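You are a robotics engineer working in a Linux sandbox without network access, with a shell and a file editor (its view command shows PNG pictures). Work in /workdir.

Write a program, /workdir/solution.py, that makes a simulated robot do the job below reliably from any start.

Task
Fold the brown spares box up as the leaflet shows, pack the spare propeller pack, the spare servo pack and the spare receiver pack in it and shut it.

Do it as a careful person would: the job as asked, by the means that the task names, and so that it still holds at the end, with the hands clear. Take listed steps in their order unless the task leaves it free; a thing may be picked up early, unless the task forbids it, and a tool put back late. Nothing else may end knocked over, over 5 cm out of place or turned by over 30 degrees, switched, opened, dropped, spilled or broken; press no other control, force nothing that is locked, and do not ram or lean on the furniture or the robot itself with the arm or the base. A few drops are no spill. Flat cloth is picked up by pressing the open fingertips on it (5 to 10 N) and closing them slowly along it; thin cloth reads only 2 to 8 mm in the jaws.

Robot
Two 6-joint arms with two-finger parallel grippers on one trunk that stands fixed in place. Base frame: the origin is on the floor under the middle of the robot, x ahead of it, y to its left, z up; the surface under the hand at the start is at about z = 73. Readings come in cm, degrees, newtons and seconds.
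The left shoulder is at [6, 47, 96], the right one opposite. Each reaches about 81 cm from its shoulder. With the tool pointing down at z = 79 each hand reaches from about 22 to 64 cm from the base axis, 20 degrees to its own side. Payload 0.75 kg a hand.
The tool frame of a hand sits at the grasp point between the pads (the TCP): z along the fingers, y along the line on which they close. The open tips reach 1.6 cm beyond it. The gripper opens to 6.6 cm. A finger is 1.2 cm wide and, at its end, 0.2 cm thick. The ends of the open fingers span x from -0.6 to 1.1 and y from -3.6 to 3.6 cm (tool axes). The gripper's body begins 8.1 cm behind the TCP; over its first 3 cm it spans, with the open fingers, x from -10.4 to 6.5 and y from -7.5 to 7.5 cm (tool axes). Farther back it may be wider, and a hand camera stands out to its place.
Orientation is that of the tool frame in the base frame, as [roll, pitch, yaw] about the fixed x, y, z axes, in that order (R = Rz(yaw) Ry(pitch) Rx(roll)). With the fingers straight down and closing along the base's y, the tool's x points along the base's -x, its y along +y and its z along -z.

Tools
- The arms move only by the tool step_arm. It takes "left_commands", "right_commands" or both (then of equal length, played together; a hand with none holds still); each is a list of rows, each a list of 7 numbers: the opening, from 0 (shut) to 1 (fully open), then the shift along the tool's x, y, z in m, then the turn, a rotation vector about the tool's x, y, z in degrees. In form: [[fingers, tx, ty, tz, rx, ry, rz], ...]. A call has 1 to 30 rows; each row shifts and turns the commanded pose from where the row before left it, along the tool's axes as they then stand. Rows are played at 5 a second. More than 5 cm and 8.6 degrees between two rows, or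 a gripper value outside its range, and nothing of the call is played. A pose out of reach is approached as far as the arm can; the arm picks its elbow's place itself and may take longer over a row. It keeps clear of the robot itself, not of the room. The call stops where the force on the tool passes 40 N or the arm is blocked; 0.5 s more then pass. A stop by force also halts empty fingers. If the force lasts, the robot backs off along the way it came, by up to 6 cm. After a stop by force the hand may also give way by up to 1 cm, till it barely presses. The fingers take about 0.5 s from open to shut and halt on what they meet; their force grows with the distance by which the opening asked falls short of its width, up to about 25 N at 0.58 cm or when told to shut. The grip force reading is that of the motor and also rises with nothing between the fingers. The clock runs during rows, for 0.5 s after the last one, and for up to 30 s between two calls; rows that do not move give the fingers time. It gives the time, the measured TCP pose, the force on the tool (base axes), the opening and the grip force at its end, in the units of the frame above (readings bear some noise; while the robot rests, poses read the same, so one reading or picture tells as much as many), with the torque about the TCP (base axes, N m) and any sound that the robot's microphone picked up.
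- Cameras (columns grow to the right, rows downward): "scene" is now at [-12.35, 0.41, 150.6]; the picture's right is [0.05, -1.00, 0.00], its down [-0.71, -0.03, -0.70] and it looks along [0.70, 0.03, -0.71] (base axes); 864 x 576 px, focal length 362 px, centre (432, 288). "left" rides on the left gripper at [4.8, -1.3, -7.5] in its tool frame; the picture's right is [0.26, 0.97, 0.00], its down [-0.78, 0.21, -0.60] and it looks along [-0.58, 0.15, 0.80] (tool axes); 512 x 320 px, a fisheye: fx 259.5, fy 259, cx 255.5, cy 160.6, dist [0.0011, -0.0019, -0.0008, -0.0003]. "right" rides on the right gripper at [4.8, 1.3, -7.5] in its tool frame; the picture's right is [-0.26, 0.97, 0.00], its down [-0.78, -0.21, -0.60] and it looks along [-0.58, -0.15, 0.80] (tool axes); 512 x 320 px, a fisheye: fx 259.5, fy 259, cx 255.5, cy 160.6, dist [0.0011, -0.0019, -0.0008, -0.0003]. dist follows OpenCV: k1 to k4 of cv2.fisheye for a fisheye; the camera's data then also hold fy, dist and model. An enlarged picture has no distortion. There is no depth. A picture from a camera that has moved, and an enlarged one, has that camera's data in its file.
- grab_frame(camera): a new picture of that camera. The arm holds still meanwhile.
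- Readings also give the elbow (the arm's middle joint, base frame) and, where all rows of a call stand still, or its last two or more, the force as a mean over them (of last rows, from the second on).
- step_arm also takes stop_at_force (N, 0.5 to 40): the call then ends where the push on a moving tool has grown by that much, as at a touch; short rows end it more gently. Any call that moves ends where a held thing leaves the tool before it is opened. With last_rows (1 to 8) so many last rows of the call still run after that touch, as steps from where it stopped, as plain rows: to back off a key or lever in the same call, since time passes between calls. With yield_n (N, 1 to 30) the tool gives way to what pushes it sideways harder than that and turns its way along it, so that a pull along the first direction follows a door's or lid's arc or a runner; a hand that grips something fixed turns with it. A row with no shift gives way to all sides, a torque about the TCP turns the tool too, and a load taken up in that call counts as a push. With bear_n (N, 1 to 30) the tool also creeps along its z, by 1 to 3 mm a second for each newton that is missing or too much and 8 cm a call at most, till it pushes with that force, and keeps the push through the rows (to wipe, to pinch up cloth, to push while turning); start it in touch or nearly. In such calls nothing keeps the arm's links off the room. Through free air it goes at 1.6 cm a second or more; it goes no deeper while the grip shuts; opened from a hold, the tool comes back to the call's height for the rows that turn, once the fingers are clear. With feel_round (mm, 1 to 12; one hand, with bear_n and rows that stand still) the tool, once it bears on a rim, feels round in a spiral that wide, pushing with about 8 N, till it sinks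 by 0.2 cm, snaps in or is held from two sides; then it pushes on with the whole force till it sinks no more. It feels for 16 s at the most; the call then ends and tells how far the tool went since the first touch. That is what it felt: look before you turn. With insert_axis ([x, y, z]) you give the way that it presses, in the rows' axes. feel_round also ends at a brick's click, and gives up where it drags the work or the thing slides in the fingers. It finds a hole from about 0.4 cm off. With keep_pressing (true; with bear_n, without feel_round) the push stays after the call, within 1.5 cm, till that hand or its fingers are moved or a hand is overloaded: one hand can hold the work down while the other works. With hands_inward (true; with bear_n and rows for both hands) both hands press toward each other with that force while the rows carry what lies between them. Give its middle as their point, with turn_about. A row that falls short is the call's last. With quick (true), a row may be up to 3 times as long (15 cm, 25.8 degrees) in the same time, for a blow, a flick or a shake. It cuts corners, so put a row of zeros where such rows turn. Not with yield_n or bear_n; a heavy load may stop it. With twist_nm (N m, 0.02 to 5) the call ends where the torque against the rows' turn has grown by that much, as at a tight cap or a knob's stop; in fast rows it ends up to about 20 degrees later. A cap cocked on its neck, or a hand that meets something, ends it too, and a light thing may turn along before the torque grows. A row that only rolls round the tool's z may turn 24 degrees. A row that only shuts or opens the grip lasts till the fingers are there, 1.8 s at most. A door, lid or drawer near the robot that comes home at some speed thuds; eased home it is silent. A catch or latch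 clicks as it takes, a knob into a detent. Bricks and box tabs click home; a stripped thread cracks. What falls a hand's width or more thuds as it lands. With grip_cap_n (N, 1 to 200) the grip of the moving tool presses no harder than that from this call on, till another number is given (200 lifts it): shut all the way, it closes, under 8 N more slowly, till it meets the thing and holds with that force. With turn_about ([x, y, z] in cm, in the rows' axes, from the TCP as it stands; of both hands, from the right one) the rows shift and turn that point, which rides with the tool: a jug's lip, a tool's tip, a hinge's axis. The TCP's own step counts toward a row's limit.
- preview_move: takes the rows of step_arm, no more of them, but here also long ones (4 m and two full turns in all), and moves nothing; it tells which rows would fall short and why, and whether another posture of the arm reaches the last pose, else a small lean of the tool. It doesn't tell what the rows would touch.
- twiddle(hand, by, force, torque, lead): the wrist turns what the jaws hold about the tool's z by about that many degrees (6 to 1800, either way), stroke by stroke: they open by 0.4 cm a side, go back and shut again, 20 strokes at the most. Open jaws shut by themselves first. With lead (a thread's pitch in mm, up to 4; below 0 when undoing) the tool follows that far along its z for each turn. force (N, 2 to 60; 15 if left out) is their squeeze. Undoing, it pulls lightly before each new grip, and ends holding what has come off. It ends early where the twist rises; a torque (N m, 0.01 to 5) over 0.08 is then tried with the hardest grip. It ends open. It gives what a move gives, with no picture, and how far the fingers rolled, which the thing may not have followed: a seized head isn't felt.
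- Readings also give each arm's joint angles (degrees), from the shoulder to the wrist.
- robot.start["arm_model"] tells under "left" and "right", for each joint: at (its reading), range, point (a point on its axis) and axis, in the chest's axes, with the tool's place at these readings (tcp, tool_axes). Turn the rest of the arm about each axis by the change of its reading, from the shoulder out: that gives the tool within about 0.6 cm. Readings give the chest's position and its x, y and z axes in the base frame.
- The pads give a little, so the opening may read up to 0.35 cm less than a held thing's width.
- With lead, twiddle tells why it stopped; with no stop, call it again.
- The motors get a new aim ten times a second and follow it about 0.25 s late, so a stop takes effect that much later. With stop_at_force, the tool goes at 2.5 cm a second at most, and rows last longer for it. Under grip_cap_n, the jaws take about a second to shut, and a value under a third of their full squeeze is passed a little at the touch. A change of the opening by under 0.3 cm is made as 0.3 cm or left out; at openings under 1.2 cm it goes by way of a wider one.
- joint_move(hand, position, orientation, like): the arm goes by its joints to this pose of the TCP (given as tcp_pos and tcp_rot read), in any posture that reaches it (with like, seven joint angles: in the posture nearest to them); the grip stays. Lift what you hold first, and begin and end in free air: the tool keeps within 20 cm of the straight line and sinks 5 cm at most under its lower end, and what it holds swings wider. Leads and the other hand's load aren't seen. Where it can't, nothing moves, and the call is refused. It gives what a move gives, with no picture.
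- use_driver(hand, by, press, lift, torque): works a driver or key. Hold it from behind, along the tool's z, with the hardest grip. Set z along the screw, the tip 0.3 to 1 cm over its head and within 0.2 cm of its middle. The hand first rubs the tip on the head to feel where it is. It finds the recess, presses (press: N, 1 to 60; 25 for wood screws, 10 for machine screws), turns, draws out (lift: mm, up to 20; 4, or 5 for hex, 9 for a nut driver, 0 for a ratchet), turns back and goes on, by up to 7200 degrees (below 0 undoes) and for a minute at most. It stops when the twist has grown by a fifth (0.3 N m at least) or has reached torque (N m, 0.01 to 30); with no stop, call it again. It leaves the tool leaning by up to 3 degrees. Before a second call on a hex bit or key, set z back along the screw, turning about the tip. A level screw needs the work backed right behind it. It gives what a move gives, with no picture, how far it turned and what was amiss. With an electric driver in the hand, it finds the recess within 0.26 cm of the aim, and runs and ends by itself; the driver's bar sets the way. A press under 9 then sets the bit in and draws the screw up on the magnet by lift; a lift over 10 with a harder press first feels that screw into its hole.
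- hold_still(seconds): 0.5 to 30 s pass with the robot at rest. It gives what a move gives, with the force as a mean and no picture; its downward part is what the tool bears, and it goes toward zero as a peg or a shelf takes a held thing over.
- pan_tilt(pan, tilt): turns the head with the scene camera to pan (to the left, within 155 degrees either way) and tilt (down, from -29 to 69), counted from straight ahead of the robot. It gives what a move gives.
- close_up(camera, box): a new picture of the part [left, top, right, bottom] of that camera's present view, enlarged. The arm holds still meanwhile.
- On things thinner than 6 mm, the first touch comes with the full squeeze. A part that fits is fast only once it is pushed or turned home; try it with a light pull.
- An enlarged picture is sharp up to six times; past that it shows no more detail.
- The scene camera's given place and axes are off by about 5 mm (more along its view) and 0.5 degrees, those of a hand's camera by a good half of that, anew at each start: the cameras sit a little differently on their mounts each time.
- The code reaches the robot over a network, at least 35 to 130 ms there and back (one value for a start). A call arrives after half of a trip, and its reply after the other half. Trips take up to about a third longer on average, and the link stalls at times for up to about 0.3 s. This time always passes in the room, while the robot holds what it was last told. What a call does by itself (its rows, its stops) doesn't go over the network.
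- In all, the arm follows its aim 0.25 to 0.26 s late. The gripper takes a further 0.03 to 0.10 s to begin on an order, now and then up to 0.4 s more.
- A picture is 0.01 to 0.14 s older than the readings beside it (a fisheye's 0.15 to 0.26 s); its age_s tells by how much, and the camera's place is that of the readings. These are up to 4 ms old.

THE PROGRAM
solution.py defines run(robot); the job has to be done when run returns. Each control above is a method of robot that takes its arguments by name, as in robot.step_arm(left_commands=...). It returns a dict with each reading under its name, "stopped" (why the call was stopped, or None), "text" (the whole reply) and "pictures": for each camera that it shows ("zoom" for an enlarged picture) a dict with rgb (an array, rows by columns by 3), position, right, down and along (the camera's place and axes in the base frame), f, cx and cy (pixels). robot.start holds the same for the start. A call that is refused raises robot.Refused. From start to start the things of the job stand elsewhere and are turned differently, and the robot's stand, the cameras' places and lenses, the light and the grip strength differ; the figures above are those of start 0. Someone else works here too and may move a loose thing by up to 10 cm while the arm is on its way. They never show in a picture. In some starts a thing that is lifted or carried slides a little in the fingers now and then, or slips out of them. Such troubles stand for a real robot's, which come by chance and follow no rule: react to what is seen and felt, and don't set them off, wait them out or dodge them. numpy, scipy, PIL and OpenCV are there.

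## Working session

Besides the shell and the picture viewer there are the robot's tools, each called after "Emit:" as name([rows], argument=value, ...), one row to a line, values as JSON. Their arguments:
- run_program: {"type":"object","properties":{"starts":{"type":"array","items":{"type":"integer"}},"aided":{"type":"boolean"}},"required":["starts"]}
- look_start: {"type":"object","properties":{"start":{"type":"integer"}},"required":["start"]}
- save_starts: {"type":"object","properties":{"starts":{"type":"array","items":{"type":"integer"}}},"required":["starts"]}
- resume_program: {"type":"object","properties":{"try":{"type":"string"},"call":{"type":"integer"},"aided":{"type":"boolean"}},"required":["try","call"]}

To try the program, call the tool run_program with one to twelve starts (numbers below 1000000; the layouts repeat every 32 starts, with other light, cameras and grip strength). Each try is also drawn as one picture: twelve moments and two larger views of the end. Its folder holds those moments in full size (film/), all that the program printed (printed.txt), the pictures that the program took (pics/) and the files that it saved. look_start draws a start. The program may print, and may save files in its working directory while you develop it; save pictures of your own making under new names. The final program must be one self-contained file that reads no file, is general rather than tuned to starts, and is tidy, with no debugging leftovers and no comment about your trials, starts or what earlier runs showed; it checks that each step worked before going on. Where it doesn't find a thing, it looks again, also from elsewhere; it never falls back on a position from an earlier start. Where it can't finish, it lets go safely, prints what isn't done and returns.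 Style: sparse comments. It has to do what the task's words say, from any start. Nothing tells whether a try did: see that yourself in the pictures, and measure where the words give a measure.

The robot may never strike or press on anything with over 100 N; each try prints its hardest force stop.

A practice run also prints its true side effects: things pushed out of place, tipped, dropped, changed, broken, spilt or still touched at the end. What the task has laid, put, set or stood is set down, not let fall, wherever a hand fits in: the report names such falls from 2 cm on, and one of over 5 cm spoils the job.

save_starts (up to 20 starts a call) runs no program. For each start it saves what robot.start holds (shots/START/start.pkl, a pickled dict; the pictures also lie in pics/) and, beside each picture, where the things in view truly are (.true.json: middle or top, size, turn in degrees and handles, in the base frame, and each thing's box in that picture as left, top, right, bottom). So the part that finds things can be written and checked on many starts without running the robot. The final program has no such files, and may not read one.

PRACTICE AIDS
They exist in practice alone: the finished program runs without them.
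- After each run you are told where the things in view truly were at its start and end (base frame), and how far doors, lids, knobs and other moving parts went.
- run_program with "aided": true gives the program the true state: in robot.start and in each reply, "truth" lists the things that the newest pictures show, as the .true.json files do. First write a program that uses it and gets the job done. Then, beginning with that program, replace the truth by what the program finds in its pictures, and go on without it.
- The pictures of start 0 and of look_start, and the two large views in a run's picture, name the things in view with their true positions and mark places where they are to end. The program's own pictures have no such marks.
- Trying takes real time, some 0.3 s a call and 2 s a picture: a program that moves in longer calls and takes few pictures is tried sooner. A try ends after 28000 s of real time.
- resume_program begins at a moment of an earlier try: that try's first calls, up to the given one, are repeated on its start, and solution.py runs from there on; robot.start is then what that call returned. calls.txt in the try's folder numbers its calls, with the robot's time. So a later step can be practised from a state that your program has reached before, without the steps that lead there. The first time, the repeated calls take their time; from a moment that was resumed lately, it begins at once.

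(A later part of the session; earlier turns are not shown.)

```bash
cd /workdir && wc -l src/*.py && cat src/b_motion.py
```

```text
   69 src/a_kin.py
  178 src/b_motion.py
   84 src/c_blank.py
  296 src/d_see.py
  150 src/e_job.py
  293 src/f_fold.py
  134 src/g_back.py
  234 src/h_pack.py
 1438 total


TIP, JAW, OPEN = np.array([0.25, 0, 1.6]), 3.3, 6.6
STIFF = np.array([72, 225, 240, 58, 85, 20])
UP, NONE = np.array([0, 0, 1.]), np.zeros(3)


class Stuck(Exception):
    pass


def unit(v):
    return np.asarray(v, float) / np.linalg.norm(v)


def tan(degrees):
    return np.tan(np.radians(degrees))


def sincos(degrees):
    return np.sin(np.radians(degrees)), np.cos(np.radians(degrees))


def spin(axis, degrees):
    return Rot.from_rotvec(unit(axis) * np.radians(degrees)).as_matrix()


def tool(along, across):
    z = unit(along)
    y = unit(np.asarray(across, float) - z * (z @ across))
    return np.c_[np.cross(y, z), y, z]


def turn_between(A, B):
    return Rot.from_matrix(A.T @ B).as_rotvec()


class Hand:
    """Plans in true fingertip poses; commands allow for joint offsets, sag, friction and a wanted push."""

    def __init__(self, side, name):
        self.side, self.name = side, name
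        self.chain = Chain([6, 47 * side, 96])
        self.signs = np.array([-side, 1, 1, -side, 1, -side])
        self.fix = np.zeros(15)  # shift and turn of the camera, joint offsets, shift of the shoulder
        self.cmd = self.tip = self.R = self.q = None
        self.lead, self.force, self.grip = np.zeros(6), NONE, 1.0

    def corrected(self, q, p, R, fix):
        (p0, R0), (p1, R1) = self.chain.fk(q), self.chain.fk(q + np.radians(fix[6:12]))
        return p1 + fix[12:] + R1 @ R0.T @ (p - p0), R1 @ R0.T @ R

    def joints(self, tip, R, near=None):
        q = self.chain.ik(tip - R @ TIP - self.fix[12:], R, near)
        if q is None:
            raise Stuck(f'the {self.name} hand cannot reach {np.round(tip)}')
        return q - np.radians(self.fix[6:12])

    def finger(self, which):
        return self.at + self.facing[:, 1] * which * self.gap / 2

    def sag(self, q):
        _, R, J = self.chain.fk(q, True)
        lever = J[2] + np.cross(J[3:].T, -12 * R[:, 2])[:, 2]
        return np.radians(lever * [0, 0.025, 0.016, 0.1, 0.06, 0]), lever, R, J

    def command(self, q, force):
        sag, lever, R, J = self.sag(q)
        band = np.radians([0.27, 0.014 * abs(lever[1]), 0.34, 0.12, 0.15, 0.12])
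        self.lead = np.clip(self.lead + 4 * (q - self.q), -band, band)
        self.q = q
        aim = q + sag + self.lead + (J[:3] + np.cross(J[3:].T, R @ TIP).T).T @ force / 100 / STIFF
        if (aim < LIMITS[:, 0]).any() or (aim > LIMITS[:, 1]).any():
            raise Stuck(f'the {self.name} arm is at the end of a joint')
        return self.chain.fk(aim)

    def restart(self, q, tip, R):
        self.q, self.tip, self.R, self.lead, self.force = q, tip, R, np.zeros(6), NONE
        self.cmd = self.command(q, NONE)

    def rows(self, path):
        out = []
        for w in path:
            R, force, grip = w.get('R', self.R), w.get('force', self.force), w.get('grip', self.grip)
            tip = w.get('tip', self.tip) - R[:, 1] * w.get('finger', 0) * JAW * grip
            t0, R0, f0, g0 = self.tip, self.R, self.force, self.grip
            turn = turn_between(R0, R)
            n = max(np.linalg.norm(tip - t0) * 5 / w.get('speed', 10), np.degrees(np.linalg.norm(turn)) / 6.5,
                    np.linalg.norm(force - f0) / 3, w.get('rows', 1))
            for s in np.linspace(0, 1, int(np.ceil(n - 1e-6)) + 1)[1:]:
                q = self.joints(t0 + (tip - t0) * s, R0 @ Rot.from_rotvec(turn * s).as_matrix(), self.q)
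                out.append((g0 + (grip - g0) * s, *self.command(q, f0 + (force - f0) * s)))
            self.tip, self.R, self.force, self.grip = tip, R, force, grip
        return out


def relative_rows(start, poses, flip):
    rows, (p0, R0) = [], start
    for grip, p, R in poses:
        step, turn = p - p0, turn_between(R0, R)
        m = int(np.ceil(max(np.linalg.norm(step) / 4.8, np.degrees(np.linalg.norm(turn)) / 8.4, 1e-6)))
        for _ in range(m):
            shift, roll = flip @ R0.T @ step / m / 100, flip[1, 1] * flip @ np.degrees(turn / m)
            rows.append([float(v) for v in (np.clip(grip, 0, 1), *shift, *roll)])
            R0 = R0 @ Rot.from_rotvec(turn / m).as_matrix()
        p0 = p
    return rows


class Rig:
    """Hand A works at the front of the box, B at the lid. With mirrored, left and right swap."""

    def __init__(self, robot, reply, mirrored=False):
        self.robot, self.clicks = robot, 0
        self.flip = np.diag([1., -1 if mirrored else 1, 1])
        self.hands = self.A, self.B = [Hand(side, 'left' if side * self.flip[1, 1] > 0 else 'right') for side in (1, -1)]
        self.head, self.last = np.zeros(6), reply
        self.sync()

    def call(self, control, **arguments):
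        try:
            reply = getattr(self.robot, control)(**arguments)
        except self.robot.Refused as refusal:
            raise Stuck(f'{control} was refused: {refusal}') from None
        self.clicks += reply['text'].count('click')
        if 'left_tcp_pos' in reply:
            self.read(reply)
        return reply

    def read(self, reply):
        self.last, M = reply, self.flip
        for h in self.hands:
            h.now = np.radians(np.delete(reply[h.name + '_joint angles'], 2)) * h.signs
            R = M @ Rot.from_euler('xyz', reply[h.name + '_tcp_rot'], degrees=True).as_matrix() @ M
            p, h.facing = h.corrected(h.now, M @ reply[h.name + '_tcp_pos'], R, h.fix)
            h.at, h.gap = p + h.facing @ TIP, reply[h.name + '_finger_gap']
            h.felt = M @ reply.get(h.name + '_mean force', reply[h.name + '_wrist_force'])

    def sync(self):
        self.read(self.last)
        for h in self.hands:
            h.restart(h.now, h.at, h.facing)

    def jump(self, h, tip, R):
        h.restart(h.joints(tip, R), tip, R)
        (p, R), M = h.cmd, self.flip
        reply = self.call('joint_move', hand=h.name, position=(M @ p).tolist(), orientation=Rot.from_matrix(M @ R @ M).as_euler('xyz', degrees=True).tolist(),
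                          like=np.insert(np.degrees(h.q) * h.signs, 2, 0).tolist())
        if reply['stopped']:
            raise Stuck(reply['stopped'])

    def move(self, a=(), b=()):
        poses = {h: h.rows(path) for h, path in zip(self.hands, (a, b)) if len(path) or h.force.any()}
        n = max(map(len, poses.values()))
        for h, p in poses.items():
            p += [p[-1] if p else (h.grip, *h.cmd)] * (n - len(p))
        k = 0
        while k < n:
            for size in range(min(30, n - k), 0, -1):
                rows = {h: relative_rows(h.cmd, p[k:k + size], self.flip) for h, p in poses.items()}
                count = max(map(len, rows.values()))
                if count <= 30:
                    break
            reply = self.call('step_arm', **{h.name + '_commands': r + [[r[-1][0]] + [0] * 6] * (count - len(r)) for h, r in rows.items()})
            stopped = reply['stopped'] or next((line for line in reply['text'].splitlines() if 'out of reach' in line), '')
            if 'left the tool' in stopped:
                for h in poses:
                    h.cmd = h.chain.fk(h.now + h.sag(h.now)[0])
                k += max(1, min(size, int(re.search(r'row (\d+)', stopped)[1])) - 1)
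            elif stopped:
                raise Stuck(stopped)
            else:
                k += size
                for h, p in poses.items():
                    h.cmd = p[k - 1][1:]

    def go(self, h, path, other=()):
        self.move(*((path, other) if h is self.A else (other, path)))
```

```bash
cd /workdir && cat src/a_kin.py src/c_blank.py src/e_job.py
```

```text
import re

import cv2
import numpy as np
from scipy.spatial.transform import Rotation as Rot

UPPER, FORE, HAND, BEND = 30.585, 30.0, 19.97, np.radians(11.23)
TOOL = np.array([[0, 0, 1.], [0, 1, 0], [-1, 0, 0]])
LIMITS = np.radians([[-175, 175], [-104, 70], [2, 178], [-175, 175], [-105, 126], [-175, 175]])


def rx(a):
    c, s = np.cos(a), np.sin(a)
    return np.array([[1, 0, 0], [0, c, -s], [0, s, c]])


def ry(a):
    c, s = np.cos(a), np.sin(a)
    return np.array([[c, 0, s], [0, 1, 0], [-s, 0, c]])


def rz(a):
    c, s = np.cos(a), np.sin(a)
    return np.array([[c, -s, 0], [s, c, 0], [0, 0, 1]])


def wrap(a):
    return (a + np.pi) % (2 * np.pi) - np.pi


class Chain:
    def __init__(self, shoulder):
        self.s = np.array(shoulder, float)

    def fk(self, q, jac=False):
        A = rz(q[0])
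        elbow = self.s + A @ ry(q[1] + BEND) @ [0, 0, UPPER]
        B = A @ ry(q[1] + q[2] - np.pi / 2)
        wrist = elbow + B[:, 0] * FORE
        C = B @ rx(q[3])
        D = C @ ry(q[4])
        p = wrist + D[:, 0] * HAND
        R = D @ rx(q[5]) @ TOOL
        if not jac:
            return p, R
        axes = np.array([[0, 0, 1], A[:, 1], A[:, 1], B[:, 0], C[:, 1], D[:, 0]])
        pts = np.array([self.s, self.s, elbow, wrist, wrist, wrist])
        return p, R, np.vstack([np.cross(axes, p - pts).T, axes.T])

    def ik(self, p, R, near=None):
        w = p - R[:, 2] * HAND - self.s
        d = np.linalg.norm(w)
        if d > UPPER + FORE - 0.02:
            return None
        q0 = np.arctan2(w[1], w[0])
        up = np.arctan2(w[2], np.hypot(w[0], w[1]))
        a = np.arccos((UPPER ** 2 + d * d - FORE ** 2) / (2 * UPPER * d))
        b = np.arccos((FORE ** 2 + d * d - UPPER ** 2) / (2 * FORE * d))
        q1 = np.pi / 2 - up - a - BEND
        q2 = b - up - q1 + np.pi / 2
        M = (rz(q0) @ ry(b - up)).T @ R @ TOOL.T
        q4 = np.arccos(np.clip(M[0, 0], -1, 1))
        q3, q5 = np.arctan2(M[1, 0], -M[2, 0]), np.arctan2(M[0, 1], M[0, 2])
        q = np.array([q0, q1, q2, q3, q4, q5])
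        if near is not None:
            f = np.array([q0, q1, q2, wrap(q3 + np.pi), -q4, wrap(q5 + np.pi)])
            if np.abs(f - near).sum() < np.abs(q - near).sum():
                return f
        return q


TABLE, CARD = 73.0, 0.3


def blank_panels():
    """name: (parent, a point of the crease, its axis, outline), in the flat blank's axes: x to the right, y to the lid."""
    X, Y = np.eye(3)[:2]

    def both(*half):
        return [*half, *((-x, y) for x, y in half[::-1])]
    panels = {
        'base': (None, None, None, both((8.65, -9.15), (8.65, 9.15))),
        'front': ('base', (0, -9.15), -X, both((8.8, -13.85), (8.8, -9.15))),
        'top': ('front', (0, -13.85), -X, both((8.5, -14.55), (8.5, -13.85))),
        'inner': ('top', (0, -14.55), -X, both((3.15, -19.15), (3.3, -19.45), (6.3, -19.45), (6.45, -19.15), (8.1, -19.15), (8.4, -14.55))),
        'back': ('base', (0, 9.15), X, both((8.65, 9.15), (8.65, 13.85))),
        'lid': ('back', (0, 13.85), X, both((8.25, 13.85), (8.25, 31.15))),
        'flap': ('lid', (0, 31.15), X, both((7.7, 31.15), (6.55, 34.9)))}
    for s in (1, -1):
        for name, parent, point, axis, outline in (
                ('side', 'base', (8.65, 0), -s * Y, [(8.65, -8.85), (13.4, -8.85), (13.4, 8.8), (8.65, 8.8)]),
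                ('front ear', ('side', s), (0, -8.85), -X, [(8.9, -14.92), (12.1, -14.92), (13.15, -12.9), (13.15, -8.85), (8.9, -8.85)]),
                ('back ear', ('side', s), (0, 8.8), X, [(9, 8.8), (13.17, 8.8), (13.17, 12.25), (12.15, 14.15), (9, 14.15)]),
                ('wing', 'lid', (8.25, 0), -s * Y, [(8.25, 14.45), (9.05, 14.6), (9.85, 15.15), (10.95, 16.45), (12.1, 18.6), (12.1, 28.9), (8.25, 30.3)])):
            panels[name, s] = (parent, (point[0] * s, point[1]), axis, [(x * s, y) for x, y in outline[::s]])
    return panels


def rim_samples(step=.55):
    rows = []
    for k, outline in enumerate(OUTLINES):
        for a, b in zip(outline, np.roll(outline, -1, 0)):
            length, t = np.linalg.norm(b - a), unit(b - a)
            n = round(length / step) if length > .5 else 0
            rows += [(k, *(a + (b - a) * (i + .5) / n), CARD / 2, *t, 0, t[1], -t[0], 0, 0, 0, 1) for i in range(n)]
    rows = np.array(rows)
    return rows[:, 0].astype(int), rows[:, 1:].reshape(-1, 4, 3)


PANELS = blank_panels()
NAMES = list(PANELS)
OUTLINES = [np.array(panel[3], float) for panel in PANELS.values()]
RIM_PANEL, RIM = rim_samples()  # for each sample: point, tangent, outward normal, face normal


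def shape_of(pose, angles):
    """Each panel's turn and shift, for the base at pose (x, y, yaw) and the creases at these angles."""
    placed = {'base': (rz(np.radians(pose[2])), np.array([pose[0], pose[1], TABLE]))}
    for name in NAMES[1:]:
        parent, point, axis, _ = PANELS[name]
        R, t = placed[parent]
        S, c = (rx(np.radians(angles.get(name, 0)) * axis[0]) if axis[0] else ry(np.radians(angles.get(name, 0)) * axis[1])), np.array([*point, CARD / 2])
        placed[name] = (R @ S, t + R @ (c - S @ c))
    return [np.array(part) for part in zip(*placed.values())]


def points(shape, panel, local):
    return np.einsum('nij,nj->ni', shape[0][panel], local) + shape[1][panel]


def corners(shape):
    return [np.c_[outline, np.full(len(outline), CARD / 2)] @ R.T + t for outline, R, t in zip(OUTLINES, *shape)]


def inside(outline, xy):
    (xa, ya), (xb, yb) = outline.T[..., None], np.roll(outline, -1, 0).T[..., None]
    x, y = xy.T
    return (((ya > y) != (yb > y)) & (x < xa + (y - ya) * (xb - xa) / (yb - ya + 1e-12))).sum(0) % 2 == 1


def cast(shape, eye, X):
    """How far beyond X each ray from the eye first meets card."""
    far = np.linalg.norm(X - eye, axis=1)
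    depth = np.full(len(X), np.inf)
    for outline, R, t in zip(OUTLINES, *shape):
        o, d = (eye - t) @ R, (X - eye) @ R / far[:, None]
        for z in (0, CARD / 2, CARD):
            s = (z - o[2]) / (d[:, 2] + 1e-12)
            xy = o[:2] + d[:, :2] * s[:, None]
            near = np.flatnonzero((s > 0) & (s < depth) & (xy > outline.min(0)).all(1) & (xy < outline.max(0)).all(1))
            near = near[inside(outline, xy[near])]
            depth[near] = s[near]
    return depth - far


LOOKS = ((0, 90, -110), (28, 50, -55), (50, 95, 0), (22, 115, 55), (42, 90, 120), (5, 90, 10), (45, 78, 60), (35, 100, -70), (15, 10, 120))
REACH = 55.5
BODY = np.vstack([block(np.linspace(-4, 2, 3), np.linspace(-7.5, 7.5, 7), (-7.3, -11)), block(np.linspace(-11, 6.5, 8), (-2.5, 2.5), (-7, -14)),
                  block((-2, 2), (-5.5, 5.5), (-2, -5))]) - TIP


def within_reach(h, tip, R):
    """The same fingertip place, with the tool leaning toward the shoulder as far as that takes."""
    axis = np.cross(tip - h.chain.s, UP)
    for lean in range(0, 60, 2):
        S = spin(axis, lean) @ R
        if np.linalg.norm(tip - S[:, 2] * (HAND + TIP[2]) - h.chain.s) < REACH:
            break
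    return dict(tip=tip, R=S)


def apart(pose, other):
    return np.linalg.norm(pose[:2] - other[:2]) + 20 * abs(wrap(np.radians(pose[2] - other[2])))


class Job:
    def __init__(self, robot):
        self.rig, self.box, self.table = Rig(robot, robot.start), Box(), None
        self.packs = [Pack('servo', (6, 4.5, 2), 0), Pack('receiver', (7, 4.5, 2), 2), Pack('propeller', (13.5, 4, 1.8), 1)]
        self.scene = self.holding = None

    def fly(self, h, tip, R, finger=0, **_):
        """Goes by the joints; a swing far out to the side is drawn in, clear of the furniture beside the table."""
        if h.tip[0] > 40 and max(h.tip[1] * h.side, tip[1] * h.side) > 27:
            self.rig.jump(h, **within_reach(h, np.array([33, h.tip[1], TABLE + 24]), h.R))
        self.rig.jump(h, tip - R[:, 1] * finger * JAW, R)

    def rest(self, *hands):
        for h in hands or self.rig.hands:
            self.fly(h, np.array([23, 40. * h.side, 102]), tool(-UP, [0, 1, 0]))

    def inboard(self, tip, R):
        """The fingertip place, shifted till the hand is over the table: furniture stands close beside its far part."""
        X, table = tip + BODY @ R.T, self.table
        y = X[X[:, 0] > table.near + 22.5, 1]
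        return tip + [0, max(0, table.right + .5 - y.min(initial=0)) - max(0, y.max(initial=0) - table.left + .5), 0]

    def travel(self, h, tip, R):
        """Comes down to a hovering pose from above everything."""
        tip = self.inboard(tip, R)
        self.fly(h, **within_reach(h, np.array([min(tip[0], 32), tip[1], TABLE + 24]), R))
        self.rig.go(h, [dict(within_reach(h, place, R), speed=16) for place in (tip * [1, 1, 0] + (TABLE + 22) * UP, tip)])

    def withdraw(self):
        """Lets go, and backs both hands off."""
        rig, self.holding = self.rig, None
        rig.sync()
        rig.move(*[[dict(grip=min(1, h.gap / OPEN + .3)), dict(rows=4)] for h in rig.hands])
        for h in rig.hands:
            for way in (-5 * h.R[:, 2], 7 * UP):
                try:
                    if h.tip[2] < TABLE + 24:
                        rig.go(h, [dict(within_reach(h, h.tip + way, h.R), speed=6)])
                except Stuck:
                    rig.sync()
        self.rest()

    def zoom(self, X):
        picture = self.scene
        v = (X @ self.rig.flip - picture['position']) @ np.c_[picture['right'], picture['down'], picture['along']]
        uv = v[:, :2] / v[:, 2:] * picture['f'] + [picture['cx'], picture['cy']]
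        half = max(50, (np.ptp(uv, axis=0) / [3, 2]).max() + 8) * np.array([1.5, 1])
        middle = np.clip((uv.min(0) + uv.max(0)) / 2, half, picture['rgb'].shape[1::-1] - half)
        frame = np.clip(np.r_[middle - half, middle + half], 0, picture['rgb'].shape[1::-1] * 2).astype(int).tolist()
        return View(self.rig, self.rig.call('close_up', camera='scene', box=frame)['pictures']['zoom'])

    def overview(self):
        return self.zoom(block((22, 72), (-54, 54), [TABLE]))

    def view_from(self, h):
        return View(self.rig, self.rig.call('grab_frame', camera=h.name)['pictures'][h.name], h)

    def look(self, *hands, scans=()):
        """Updates the box's pose and creases; each scan is a crease and the range of angles it may have."""
        box = self.box
        for attempt in range(3):
            if attempt == 2:
                self.withdraw()
            if attempt:
                box.sweep(self.overview())
            X = np.vstack(corners(box.shape()) + [X for name, _, high in scans for X in corners(shape_of(box.pose, {**box.angles, name: high}))])
            views = [self.zoom(X)] + [self.view_from(h) for h in hands if attempt < 2]
            box.fit(views, (2, 1, .5), False)
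            for scan in scans:
                box.scan(views, *scan)
            if box.fit(views) > .5:
                if attempt == 2:
                    raise Stuck('the box was lost from sight')
                return
        raise Stuck('the box is not to be seen')

    def approach(self, *stations, scans=()):
        """Sends hands to their stations, and looks from there."""
        pose = self.box.pose
        for h, station in stations:
            self.fly(h, **station)
        self.look(*(h for h, _ in stations), scans=scans)
        if apart(pose, self.box.pose) > 2.5:
            raise Stuck('the box has moved')
        return self.box.frame()

    def survey(self):
        rig, box = self.rig, self.box
        rig.call('pan_tilt', pan=0, tilt=55)
        self.rest()
        self.scene = rig.call('grab_frame', camera='scene')['pictures']['scene']
        box.sweep(self.overview())
        if np.cos(np.radians(box.pose[2])) > 0:
            self.rig = Rig(rig.robot, rig.last, rig.flip[1, 1] > 0)
            box.pose = box.pose * [1, -1, -1] + [0, 0, 180]
        box.pose[2] %= 360
        view = self.zoom(np.vstack(corners(box.shape())))
        for reach in (2, 1, .5):
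            adjust(self.rig, box, [Edges(box.shape(), view, reach)])

    def map_table(self):
        self.table = Table(self.overview(), np.array([self.box.pose] + [pack.pose for pack in self.packs]))

    def calibrate(self):
        """Looks at the flat blank from many sides, to learn where the hands and the cameras truly are."""
        rig, box = self.rig, self.box
        self.look()
        found = list(box.found)
        for h in rig.hands:
            rig.go(h, [dict(grip=1)])
            aim = box.frame()[0](0, 4 - 10 * h.side)
            aim[:2] = np.clip(aim[:2], (37, -14), (40, 14)) * [1, 0] + [0, h.side * np.clip(aim[1] * h.side, 5, 16)]
            for lean, heading, roll in LOOKS:
                R = tool(tan(lean) * rz(-np.radians(heading) * h.side)[:, 0] - UP, [0, 1, 0])
                R = R @ rz(np.radians(roll) * h.side - h.joints(aim - 16 * R[:, 2], R)[5])
                rig.jump(h, **within_reach(h, aim + R @ [3, 0, -16], R))
                rig.call('hold_still', seconds=.5)
                edges = register(box.shape(), self.view_from(h))
                if edges:
                    found.append(edges)
                    if sum(e.view.hand is h for e in found) in (1, 3):
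                        adjust(rig, box, found)
            self.rest(h)
        error = adjust(rig, box, found)
        rig.sync()
        pose = box.pose
        self.look()
        return error < .06 and apart(pose, box.pose) < .4 and all(sum(e.view.hand is h for e in found) >= 5 for h in rig.hands)
```

```bash
cd /workdir && cat src/f_fold.py
```

```text
PIN = 21
FAR_SIDE, BACK_PLACE, WING_PLACE, LID_PLACE = np.array([(37, 2.5, 180), (36.5, 2, 180), (38, 3, 180), (37, 3.5, 172)])


def side_place(job, s):
    table = job.table
    return np.array([max(43.5, table.near + 15.4), np.clip((table.left + table.right) / 2 + 9, 3, 6), 180]) if s > 0 else FAR_SIDE


def drag(job, goal):
    """Slides the blank under two fingertips."""
    rig, box = job.rig, job.box
    A, B = rig.hands
    spots = {A: (0, -4), B: (0, 20)}

    def stance(h, pose, z):
        G = rz(np.radians(pose[2]))
        return within_reach(h, np.array([*pose[:2], TABLE + z]) + G @ [*spots[h], 0], tool(G[:, 1] * h.side * tan(20) - UP, -h.side * G[:, 0]))
    for allowed in (1.5, 1.5, 2.2, 3):
        if apart(box.pose, goal) < allowed:
            return
        job.approach(*((h, stance(h, box.pose, 11)) for h in (B, A)))
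        ways = {h: stance(h, goal, 0)['tip'] - stance(h, box.pose, 0)['tip'] for h in (A, B)}
        longest, paths = max(map(np.linalg.norm, ways.values())), []
        for h, way in ways.items():
            down = 3.5 + 7 * (np.linalg.norm(way) / longest) ** 2
            paths.append([dict(stance(h, box.pose, 1.5), grip=0), dict(stance(h, box.pose, .3), speed=3), dict(force=-down * UP, rows=4), dict(rows=1)] +
                         [dict(stance(h, box.pose + (goal - box.pose) * share, .3), force=down * (min(.55, .2 * k + .2) * way / max(1, np.linalg.norm(way)) - UP))
                          for k, share in enumerate(np.linspace(0, 1, int(longest) + 4)[1:])] + [dict(rows=2)])
        rig.move(*[path[:4] for path in paths])
        rig.move(*[path[4:] for path in paths])
        note(job, 'drag', (A.at - A.tip) * 10, A.felt, (B.at - B.tip) * 10, B.felt)
        rig.move(*[[dict(force=NONE), within_reach(h, h.tip + 4 * UP, h.R), dict(within_reach(h, h.tip + 11 * UP, h.R), grip=1)] for h in (A, B)])
        box.pose = goal
        job.look()
    if apart(box.pose, goal) > 3.5:
        raise Stuck('the blank does not slide')


def pin_station(box, y, x=0):
    P, ex, ey = box.frame()
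    return dict(tip=P(x, y, 10), R=tool(-ey * .9 - UP, ex))


def pin(job, y, force, x=0):
    """Hand B holds the blank down with its fingertips."""
    P, B = job.box.frame()[0], job.rig.B
    job.rig.go(B, [dict(tip=P(x, y, 1.7), grip=1), dict(tip=P(x, y, .4), speed=3), dict(force=-5 * UP), dict(rows=1)])
    job.rig.go(B, [dict(tip=B.at, force=-force * UP)])


def unpin(job):
    return [dict(force=NONE), dict(tip=job.rig.B.tip + 7 * UP + 2 * job.box.frame()[2]), dict(tip=job.rig.B.tip + 11 * UP + 5 * job.box.frame()[2], grip=1)]


class Side:
    """The outer finger of hand A at one of the two sides; x counts outward."""
    WIDTH, PUSH = 4.75, 15

    def __init__(self, job, s):
        self.job, self.rig, self.s, self.edge, self.floor = job, job.rig, s, 13.2, 0

    def at(self, x, z, **more):
        (P, ex, ey), s = self.job.box.frame(), self.s
        R = tool(-s * ex * tan(12) + ey * tan(12 if s > 0 else 20) - UP, ex - s * ey * tan(15))
        return dict(tip=P(s * x, -4.5, z), R=R, finger=s, **more)

    def push(self, inward, up):
        return -inward * self.s * self.job.box.frame()[1] + up * UP

    def where(self):
        P, ex, _ = self.job.box.frame()
        p = self.rig.A.finger(self.s) - P(0, 0)
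        return self.s * p @ ex, p[2]

    def lift(self):
        """Breaks the crease: pushed square against the cut edge, the pad lifts it by friction."""
        rig, at, push, A = self.rig, self.at, self.push, self.rig.A
        ey = self.job.box.frame()[2]
        level = wanted = push(self.PUSH, 0) + 2 * self.s * ey
        rig.move([dict(grip=1), at(14.4, 1.5), at(14.4, .1, speed=3), dict(force=-6 * UP), dict(rows=2)])
        self.floor = self.where()[1]
        rig.move([at(13.2, self.floor, force=push(3, -6), speed=3), dict(force=level - 6 * UP, rows=4), dict(rows=1)],
                 [dict(rows=3), dict(force=push(-.68 * self.PUSH, -PIN), rows=4)])
        rig.move([dict(tip=A.at, force=level - 2 * UP, rows=3), dict(rows=1)])
        edge, start, angle, extra = self.where()[0], A.at, 0, 2 + self.s
        note(self.job, 'edge', self.floor, self.where(), A.felt, rig.B.felt)
        log = []
        for _ in range(12):
            aim = angle + 4
            sn, cs = sincos(aim)
            up = (min(7, aim / 2) - self.PUSH * sn) / cs + extra
            rig.move([dict(tip=start + push(self.WIDTH * (1 - cs), self.WIDTH * sn), force=level + up * UP, rows=3), dict(rows=1)])
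            x, z = self.where()
            angle = np.degrees(np.arcsin(np.clip((z - self.floor) / self.WIDTH, 0, 1)))
            yielded = edge - x - self.WIDTH * (1 - sincos(angle)[1])
            log.append(f'{angle:.0f}:' + fmt([-A.felt @ push(1, 0), -A.felt @ ey]).replace(' ', ','))
            if yielded > 1.8 or angle > 22:
                break
            level = level + .4 * (wanted + A.felt) * [1, 1, 0]
            extra += np.clip(.25 * (aim - angle), -1, .8)
        note(self.job, 'lift', *log, yielded, extra, (rig.B.at - rig.B.tip) * 10, peek=A)
        rig.move([dict(force=NONE), at(14.4, 2.6, speed=5), at(14.4, 10)], [dict(force=-PIN * UP, rows=2)])

    def swept(self, a):
        sn, cs = sincos(a)
        z = np.interp(a, [15, 45, 75], [0, 2, 3.2]) if a < 78 else 3.3 * sn
        x = self.WIDTH * cs - (self.WIDTH * sn - z) * tan(12) if a < 78 else 3.3 * cs
        force = self.push(np.interp(a, [15, 45, 75, 135], [13, 10, 8, 7]), np.interp(a, [15, 25, 45, 75, 135], [0, 6, 2, -1, -9]))
        return self.at(8.9 + x, self.floor + z, grip=np.interp(a, [60, 90], [1, .6]), force=force + (1 + self.s) * self.job.box.frame()[2], speed=3)

    def sweep(self, start, depth):
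        """Turns the side far over, as it springs back, and presses it that much deeper than it first goes."""
        rig, at, A = self.rig, self.at, self.rig.A
        if start < 45:
            rig.move([at(14.3, 1.5, grip=1), at(14.3, .1, speed=3), dict(force=-5 * UP), dict(rows=1)])
            self.floor = self.where()[1]
            rig.move([at(13, self.floor, speed=3), dict(force=self.push(12, -4))], [dict(force=self.push(-6, -PIN))])
        else:
            rig.move([at(12, 10, grip=1), at(12, 3, speed=6)], [dict(force=self.push(-6, -PIN))])
        for angles in ((15, 22, 30), (45, 60), (75, 90, 105), (120, 133))[2 * (start >= 45):]:
            rig.move([self.swept(a) for a in angles] + [dict(rows=1)])
            note(self.job, ' ', angles[-1], self.where(), A.felt, (rig.B.at - rig.B.tip) * 10)
        rig.move([dict(rows=4)])
        x, z = self.where()
        log = []
        for _ in range(15 if z > 1.5 else 0):
            rig.move([dict(force=A.force - 1.3 * UP, tip=A.tip + self.push(.04, -.05)), dict(rows=1)])
            log.append(z - self.where()[1])
            if z - self.where()[1] > depth or A.felt[2] > 28:
                break
        note(self.job, 'pressed', x, z, self.where(), len(log), log[-3:], A.felt, peek=A)
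        rig.move([dict(self.swept(120), force=self.push(3, 0)), dict(self.swept(100), force=NONE), at(10.5, 4, speed=4, grip=.8), at(11, 12, grip=1)],
                 [dict(force=-PIN * UP)])


def fold_side(job, s):
    rig, box, side = job.rig, job.box, Side(job, s)
    name, ears = ('side', s), [('front ear', s), ('back ear', s)]
    drag(job, side_place(job, s))
    job.approach((rig.A, side.at(14.4, 10)), (rig.B, pin_station(box, -.5, s)))
    if box.angles[name] < 4:
        pin(job, -.5, PIN, s)
        side.lift()
        rig.move([], unpin(job))
        job.look(rig.A, scans=[(name, 0, 24)])
        if box.angles[name] < 3:
            raise Stuck('the side stays flat')
    depth = .6
    for _ in range(3):
        pin(job, 1.5, PIN, -s)
        side.sweep(box.angles[name], depth)
        rig.move([], unpin(job))
        box.angles.update(dict.fromkeys(ears, -5))
        job.look(rig.A, scans=[(name, 0, 108)] + [(ear, -45, 15) for ear in ears])
        if not 20 < box.angles[name] < 85:
            break
        depth += .03 * (87 - box.angles[name]) * (box.angles[name] > 70)
    if box.angles[name] < 84:
        raise Stuck('the side does not stand')


def twist_ear(job, h, name, s):
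    """Grips an ear from above, turns it right back onto its side, and lets it spring out to square."""
    rig, box, ear = job.rig, job.box, (name, s)
    P, ex, ey = box.frame()
    end, reach = (-1, 4.5) if name == 'front ear' else (1, 4.2)

    def pose(a, back=0, **more):
        up = spin(-s * ey, 91) @ ex * s
        flap = spin(end * s * up, a) @ ey * end
        return dict(tip=P(8.65 * s, 8.82 * end, .15) + up * (2.7 + back) + flap * reach, R=tool(-up, np.cross(up, flap) * flip), **more)

    def stroke():
        """The angles that the wrist's roll allows."""
        angles = np.linspace(box.angles[ear], 160, 17)
        rolls = [abs(h.joints(w['tip'], w['R'])[5]) for w in map(pose, angles)]
        return angles[np.maximum.accumulate(rolls) < 2.95]
    lengths = {}
    for flip in (1, -1):
        lengths[flip] = len(stroke())
    flip = max(lengths, key=lengths.get)
    P, ex, ey = job.approach((h, pose(box.angles[ear], 8)), scans=[(ear, -45, 120)])
    angles = stroke()
    if len(angles) < 6:
        raise Stuck(f'the wrist cannot turn the {name}')
    rig.go(h, [pose(angles[0], 4, grip=.7), pose(angles[0], speed=6), dict(grip=0, rows=3), dict(rows=2)])
    if h.gap < .08:
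        raise Stuck(f'the {name} is not in the jaws')
    rig.go(h, [pose(a) for a in angles[1:]] + [dict(rows=1)])
    note(job, 'ear', h.gap, h.felt, angles[[0, -1]], peek=h)
    rig.call('hold_still', seconds=3)
    rest = box.angles[ear] = angles[0] + (angles[-1] - angles[0]) / 2 if angles[-1] < 120 else angles[-1] - 70
    rig.go(h, [pose(a) for a in np.linspace(angles[-1], rest, 6)[1:]] + [dict(grip=.3), dict(rows=2), pose(rest, 4), pose(rest, 8, grip=1)])
    job.look(h, scans=[(ear, -20, 130)])


def fold_front_ear(job, s):
    drag(job, FAR_SIDE)
    job.approach((job.rig.B, pin_station(job.box, 11.5)))
    pin(job, 11.5, 15)
    twist_ear(job, job.rig.A, 'front ear', s)
    job.rig.move([], unpin(job))


def lift_front(job):
    """Bends the inner wall's end off the table, so that a finger can get under it."""
    rig, box = job.rig, job.box
    A, B = rig.hands
    P, ex, ey = box.frame()
    length, push = 9.5, 13

    def at(y, z, **more):
        return dict(tip=P(0, y, z), R=tool(ey * tan(11) - UP, -ey), finger=1, **more)
    P, ex, ey = job.approach((A, at(-20.2, 11)), (B, pin_station(box, 3)))
    pin(job, 3, PIN)
    rig.move([dict(grip=1), at(-20.2, 1.5), at(-20.2, .1, speed=3), dict(force=-6 * UP), dict(rows=2)])
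    floor = A.finger(1)[2] - TABLE
    rig.move([at(-18.7, floor, force=4 * ey - 5 * UP, speed=3), dict(force=push * ey - 5 * UP, rows=4), dict(rows=2)],
             [dict(rows=3), dict(force=-PIN * UP - .3 * push * ey, rows=4)])
    edge = (A.finger(1) - P(0, 0)) @ ey

    def lift(a):
        sn, cs = sincos(a)
        return at(edge + length * (1 - cs), floor + length * sn, force=push * (ey * cs - UP * sn) + min(a / 15, 1) * 5.5 * (UP * cs + ey * sn), speed=4)
    rig.move([lift(a) for a in (0, 5, 10, 15, 20)] + [dict(rows=1)])
    note(job, 'front lift', floor, edge, A.finger(1)[2] - TABLE, A.felt, peek=A)
    rig.move([dict(force=NONE), at(-20.5, 5.5), at(-20.5, 11)], [dict(force=-PIN * UP)])
    rig.move([], unpin(job))
    box.angles.update(top=10, inner=2)
    job.look(A, scans=[('top', 0, 30)])


def raise_front(job):
    rig, box = job.rig, job.box
    A, B = rig.hands
    P, ex, ey = box.frame()

    def at(y, z, lean, gap, fy=0, fz=0, speed=4):
        return dict(tip=P(0, y, z), R=tool(ey * tan(lean) - UP, -ey), finger=1, grip=gap / OPEN, force=fy * ey + fz * UP, speed=speed)

    def held(a, b, push):
        (sa, ca), (sb, cb) = sincos(a), sincos(b)
        return at(-9.15 - 4.7 * ca - 2.8 * cb + .3 * cb, 4.7 * sa + 2.8 * sb - .1, 89 - b, 0, push * sa, push * ca, 6)
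    P, ex, ey = job.approach((A, at(-20.3, 10, 34, OPEN)), (B, pin_station(box, 5)))
    pin(job, 5, 11)
    rig.move([dict(grip=1), at(-20.2, 1.3, 34, OPEN, speed=8), at(-20.2, 0, 34, OPEN, 0, -3, 3), dict(rows=1)])
    z = A.finger(1)[2] - TABLE + .15
    rig.move([at(y, z, 34, OPEN, speed=3) for y in (-20.2, -17.4)])
    rig.move([at(-16.8, .6, 34, 5, 4, 3), at(-16, 1.5, 34, 3.5, 4, 3), at(-15.5, 2, 34, 2, 4, 3), dict(rows=1), at(-15.5, 2.2, 34, 0, 3, 3), dict(rows=3)])
    note(job, 'scoop', z, A.gap, A.felt, peek=A)
    if not .08 < A.gap < 1.2:
        raise Stuck('the inner wall is not in the jaws')
    for rows in (((15, 55, 5), (30, 60, 6), (45, 70, 6)), ((60, 78, 6), (72, 88, 5), (82, 100, 4))):
        rig.move([held(*row) for row in rows] + [dict(rows=2)])
    note(job, 'raised', A.gap, A.felt, peek=A)
    rig.move([dict(rows=8), at(-10.5, 6.8, 4, 2, 2), at(-12.9, 6.2, 19, 4), at(-16.7, 5.6, 29, 6, speed=6), at(-20, 11, 35, 6, speed=10)])
    rig.move([], unpin(job))
    box.angles.update(front=45, top=15, inner=3)
    job.look(A, scans=[('front', 0, 70)])


def roll_front(job):
    """Rolls the inner wall over the ears, pinches it home, and presses its tabs into their slots."""
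    rig, box = job.rig, job.box
    A, B = rig.hands
    P, ex, ey = box.frame()

    def at(y, z, lean, gap, fy=0, fz=0, speed=4):
        return dict(tip=P(0, y, z), R=tool(ey * tan(lean) - UP, -ey), finger=-1, grip=gap / OPEN, force=fy * ey + fz * UP, speed=speed)
    P, ex, ey = job.approach((A, at(-19.2, 12.5, 40, 4)), (B, pin_station(box, 5)))
    pin(job, 5, 11)
    rig.move([at(-19.2, 12.5, 40, 4), at(-19.2, 6, 41, 4, speed=10), at(-15.7, 5.8, 41, 4, speed=8)])
    rig.move([at(*row) for row in ((-12.7, 7.05, 41, 4, 3, 1), (-10.2, 7.55, 41, 4, 3, 0), (-8.5, 7.05, 37, 4.2, 3, -2))])
    rig.move([at(*row) for row in ((-7.5, 6, 26, 4.2, 3, -4), (-6.9, 4.7, 15, 4.3, 2, -6), (-6.35, 3.35, 4, 4.1, 2, -7), (-6, 2.2, -1, 3.7, 0, -6),
                                   (-6.2, 1.3, -1, 3.3, 0, -5), (-6.8, 1.1, -1, 2.6, 0, -3), (-7.5, 1.2, -1, 1.9), (-8.2, 1.4, -1, 1.2, 0, 1),
                                   (-8.5, 1.5, -1, 0, 0, 1))] + [dict(rows=2)])
    rig.clicks = 0
    for _ in range(4):
        rig.move([dict(rows=4)])
        if A.gap < 1:
            break
    note(job, 'pinched', A.gap, A.felt, peek=A)
    for force in (16, 20, 23, 26, 26, 28):
        if rig.clicks >= 2:
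            break
        rig.move([dict(force=-force * UP), dict(rows=3)])
    note(job, 'pressed', force, rig.clicks, A.gap, A.felt, A.at[2] - TABLE)
    rig.move([dict(force=NONE), dict(grip=.4), dict(rows=4), dict(tip=A.tip + 10 * UP)], [dict(rows=14)] + unpin(job))
    box.angles.update(front=89, top=82, inner=99)
    job.look(A)
```

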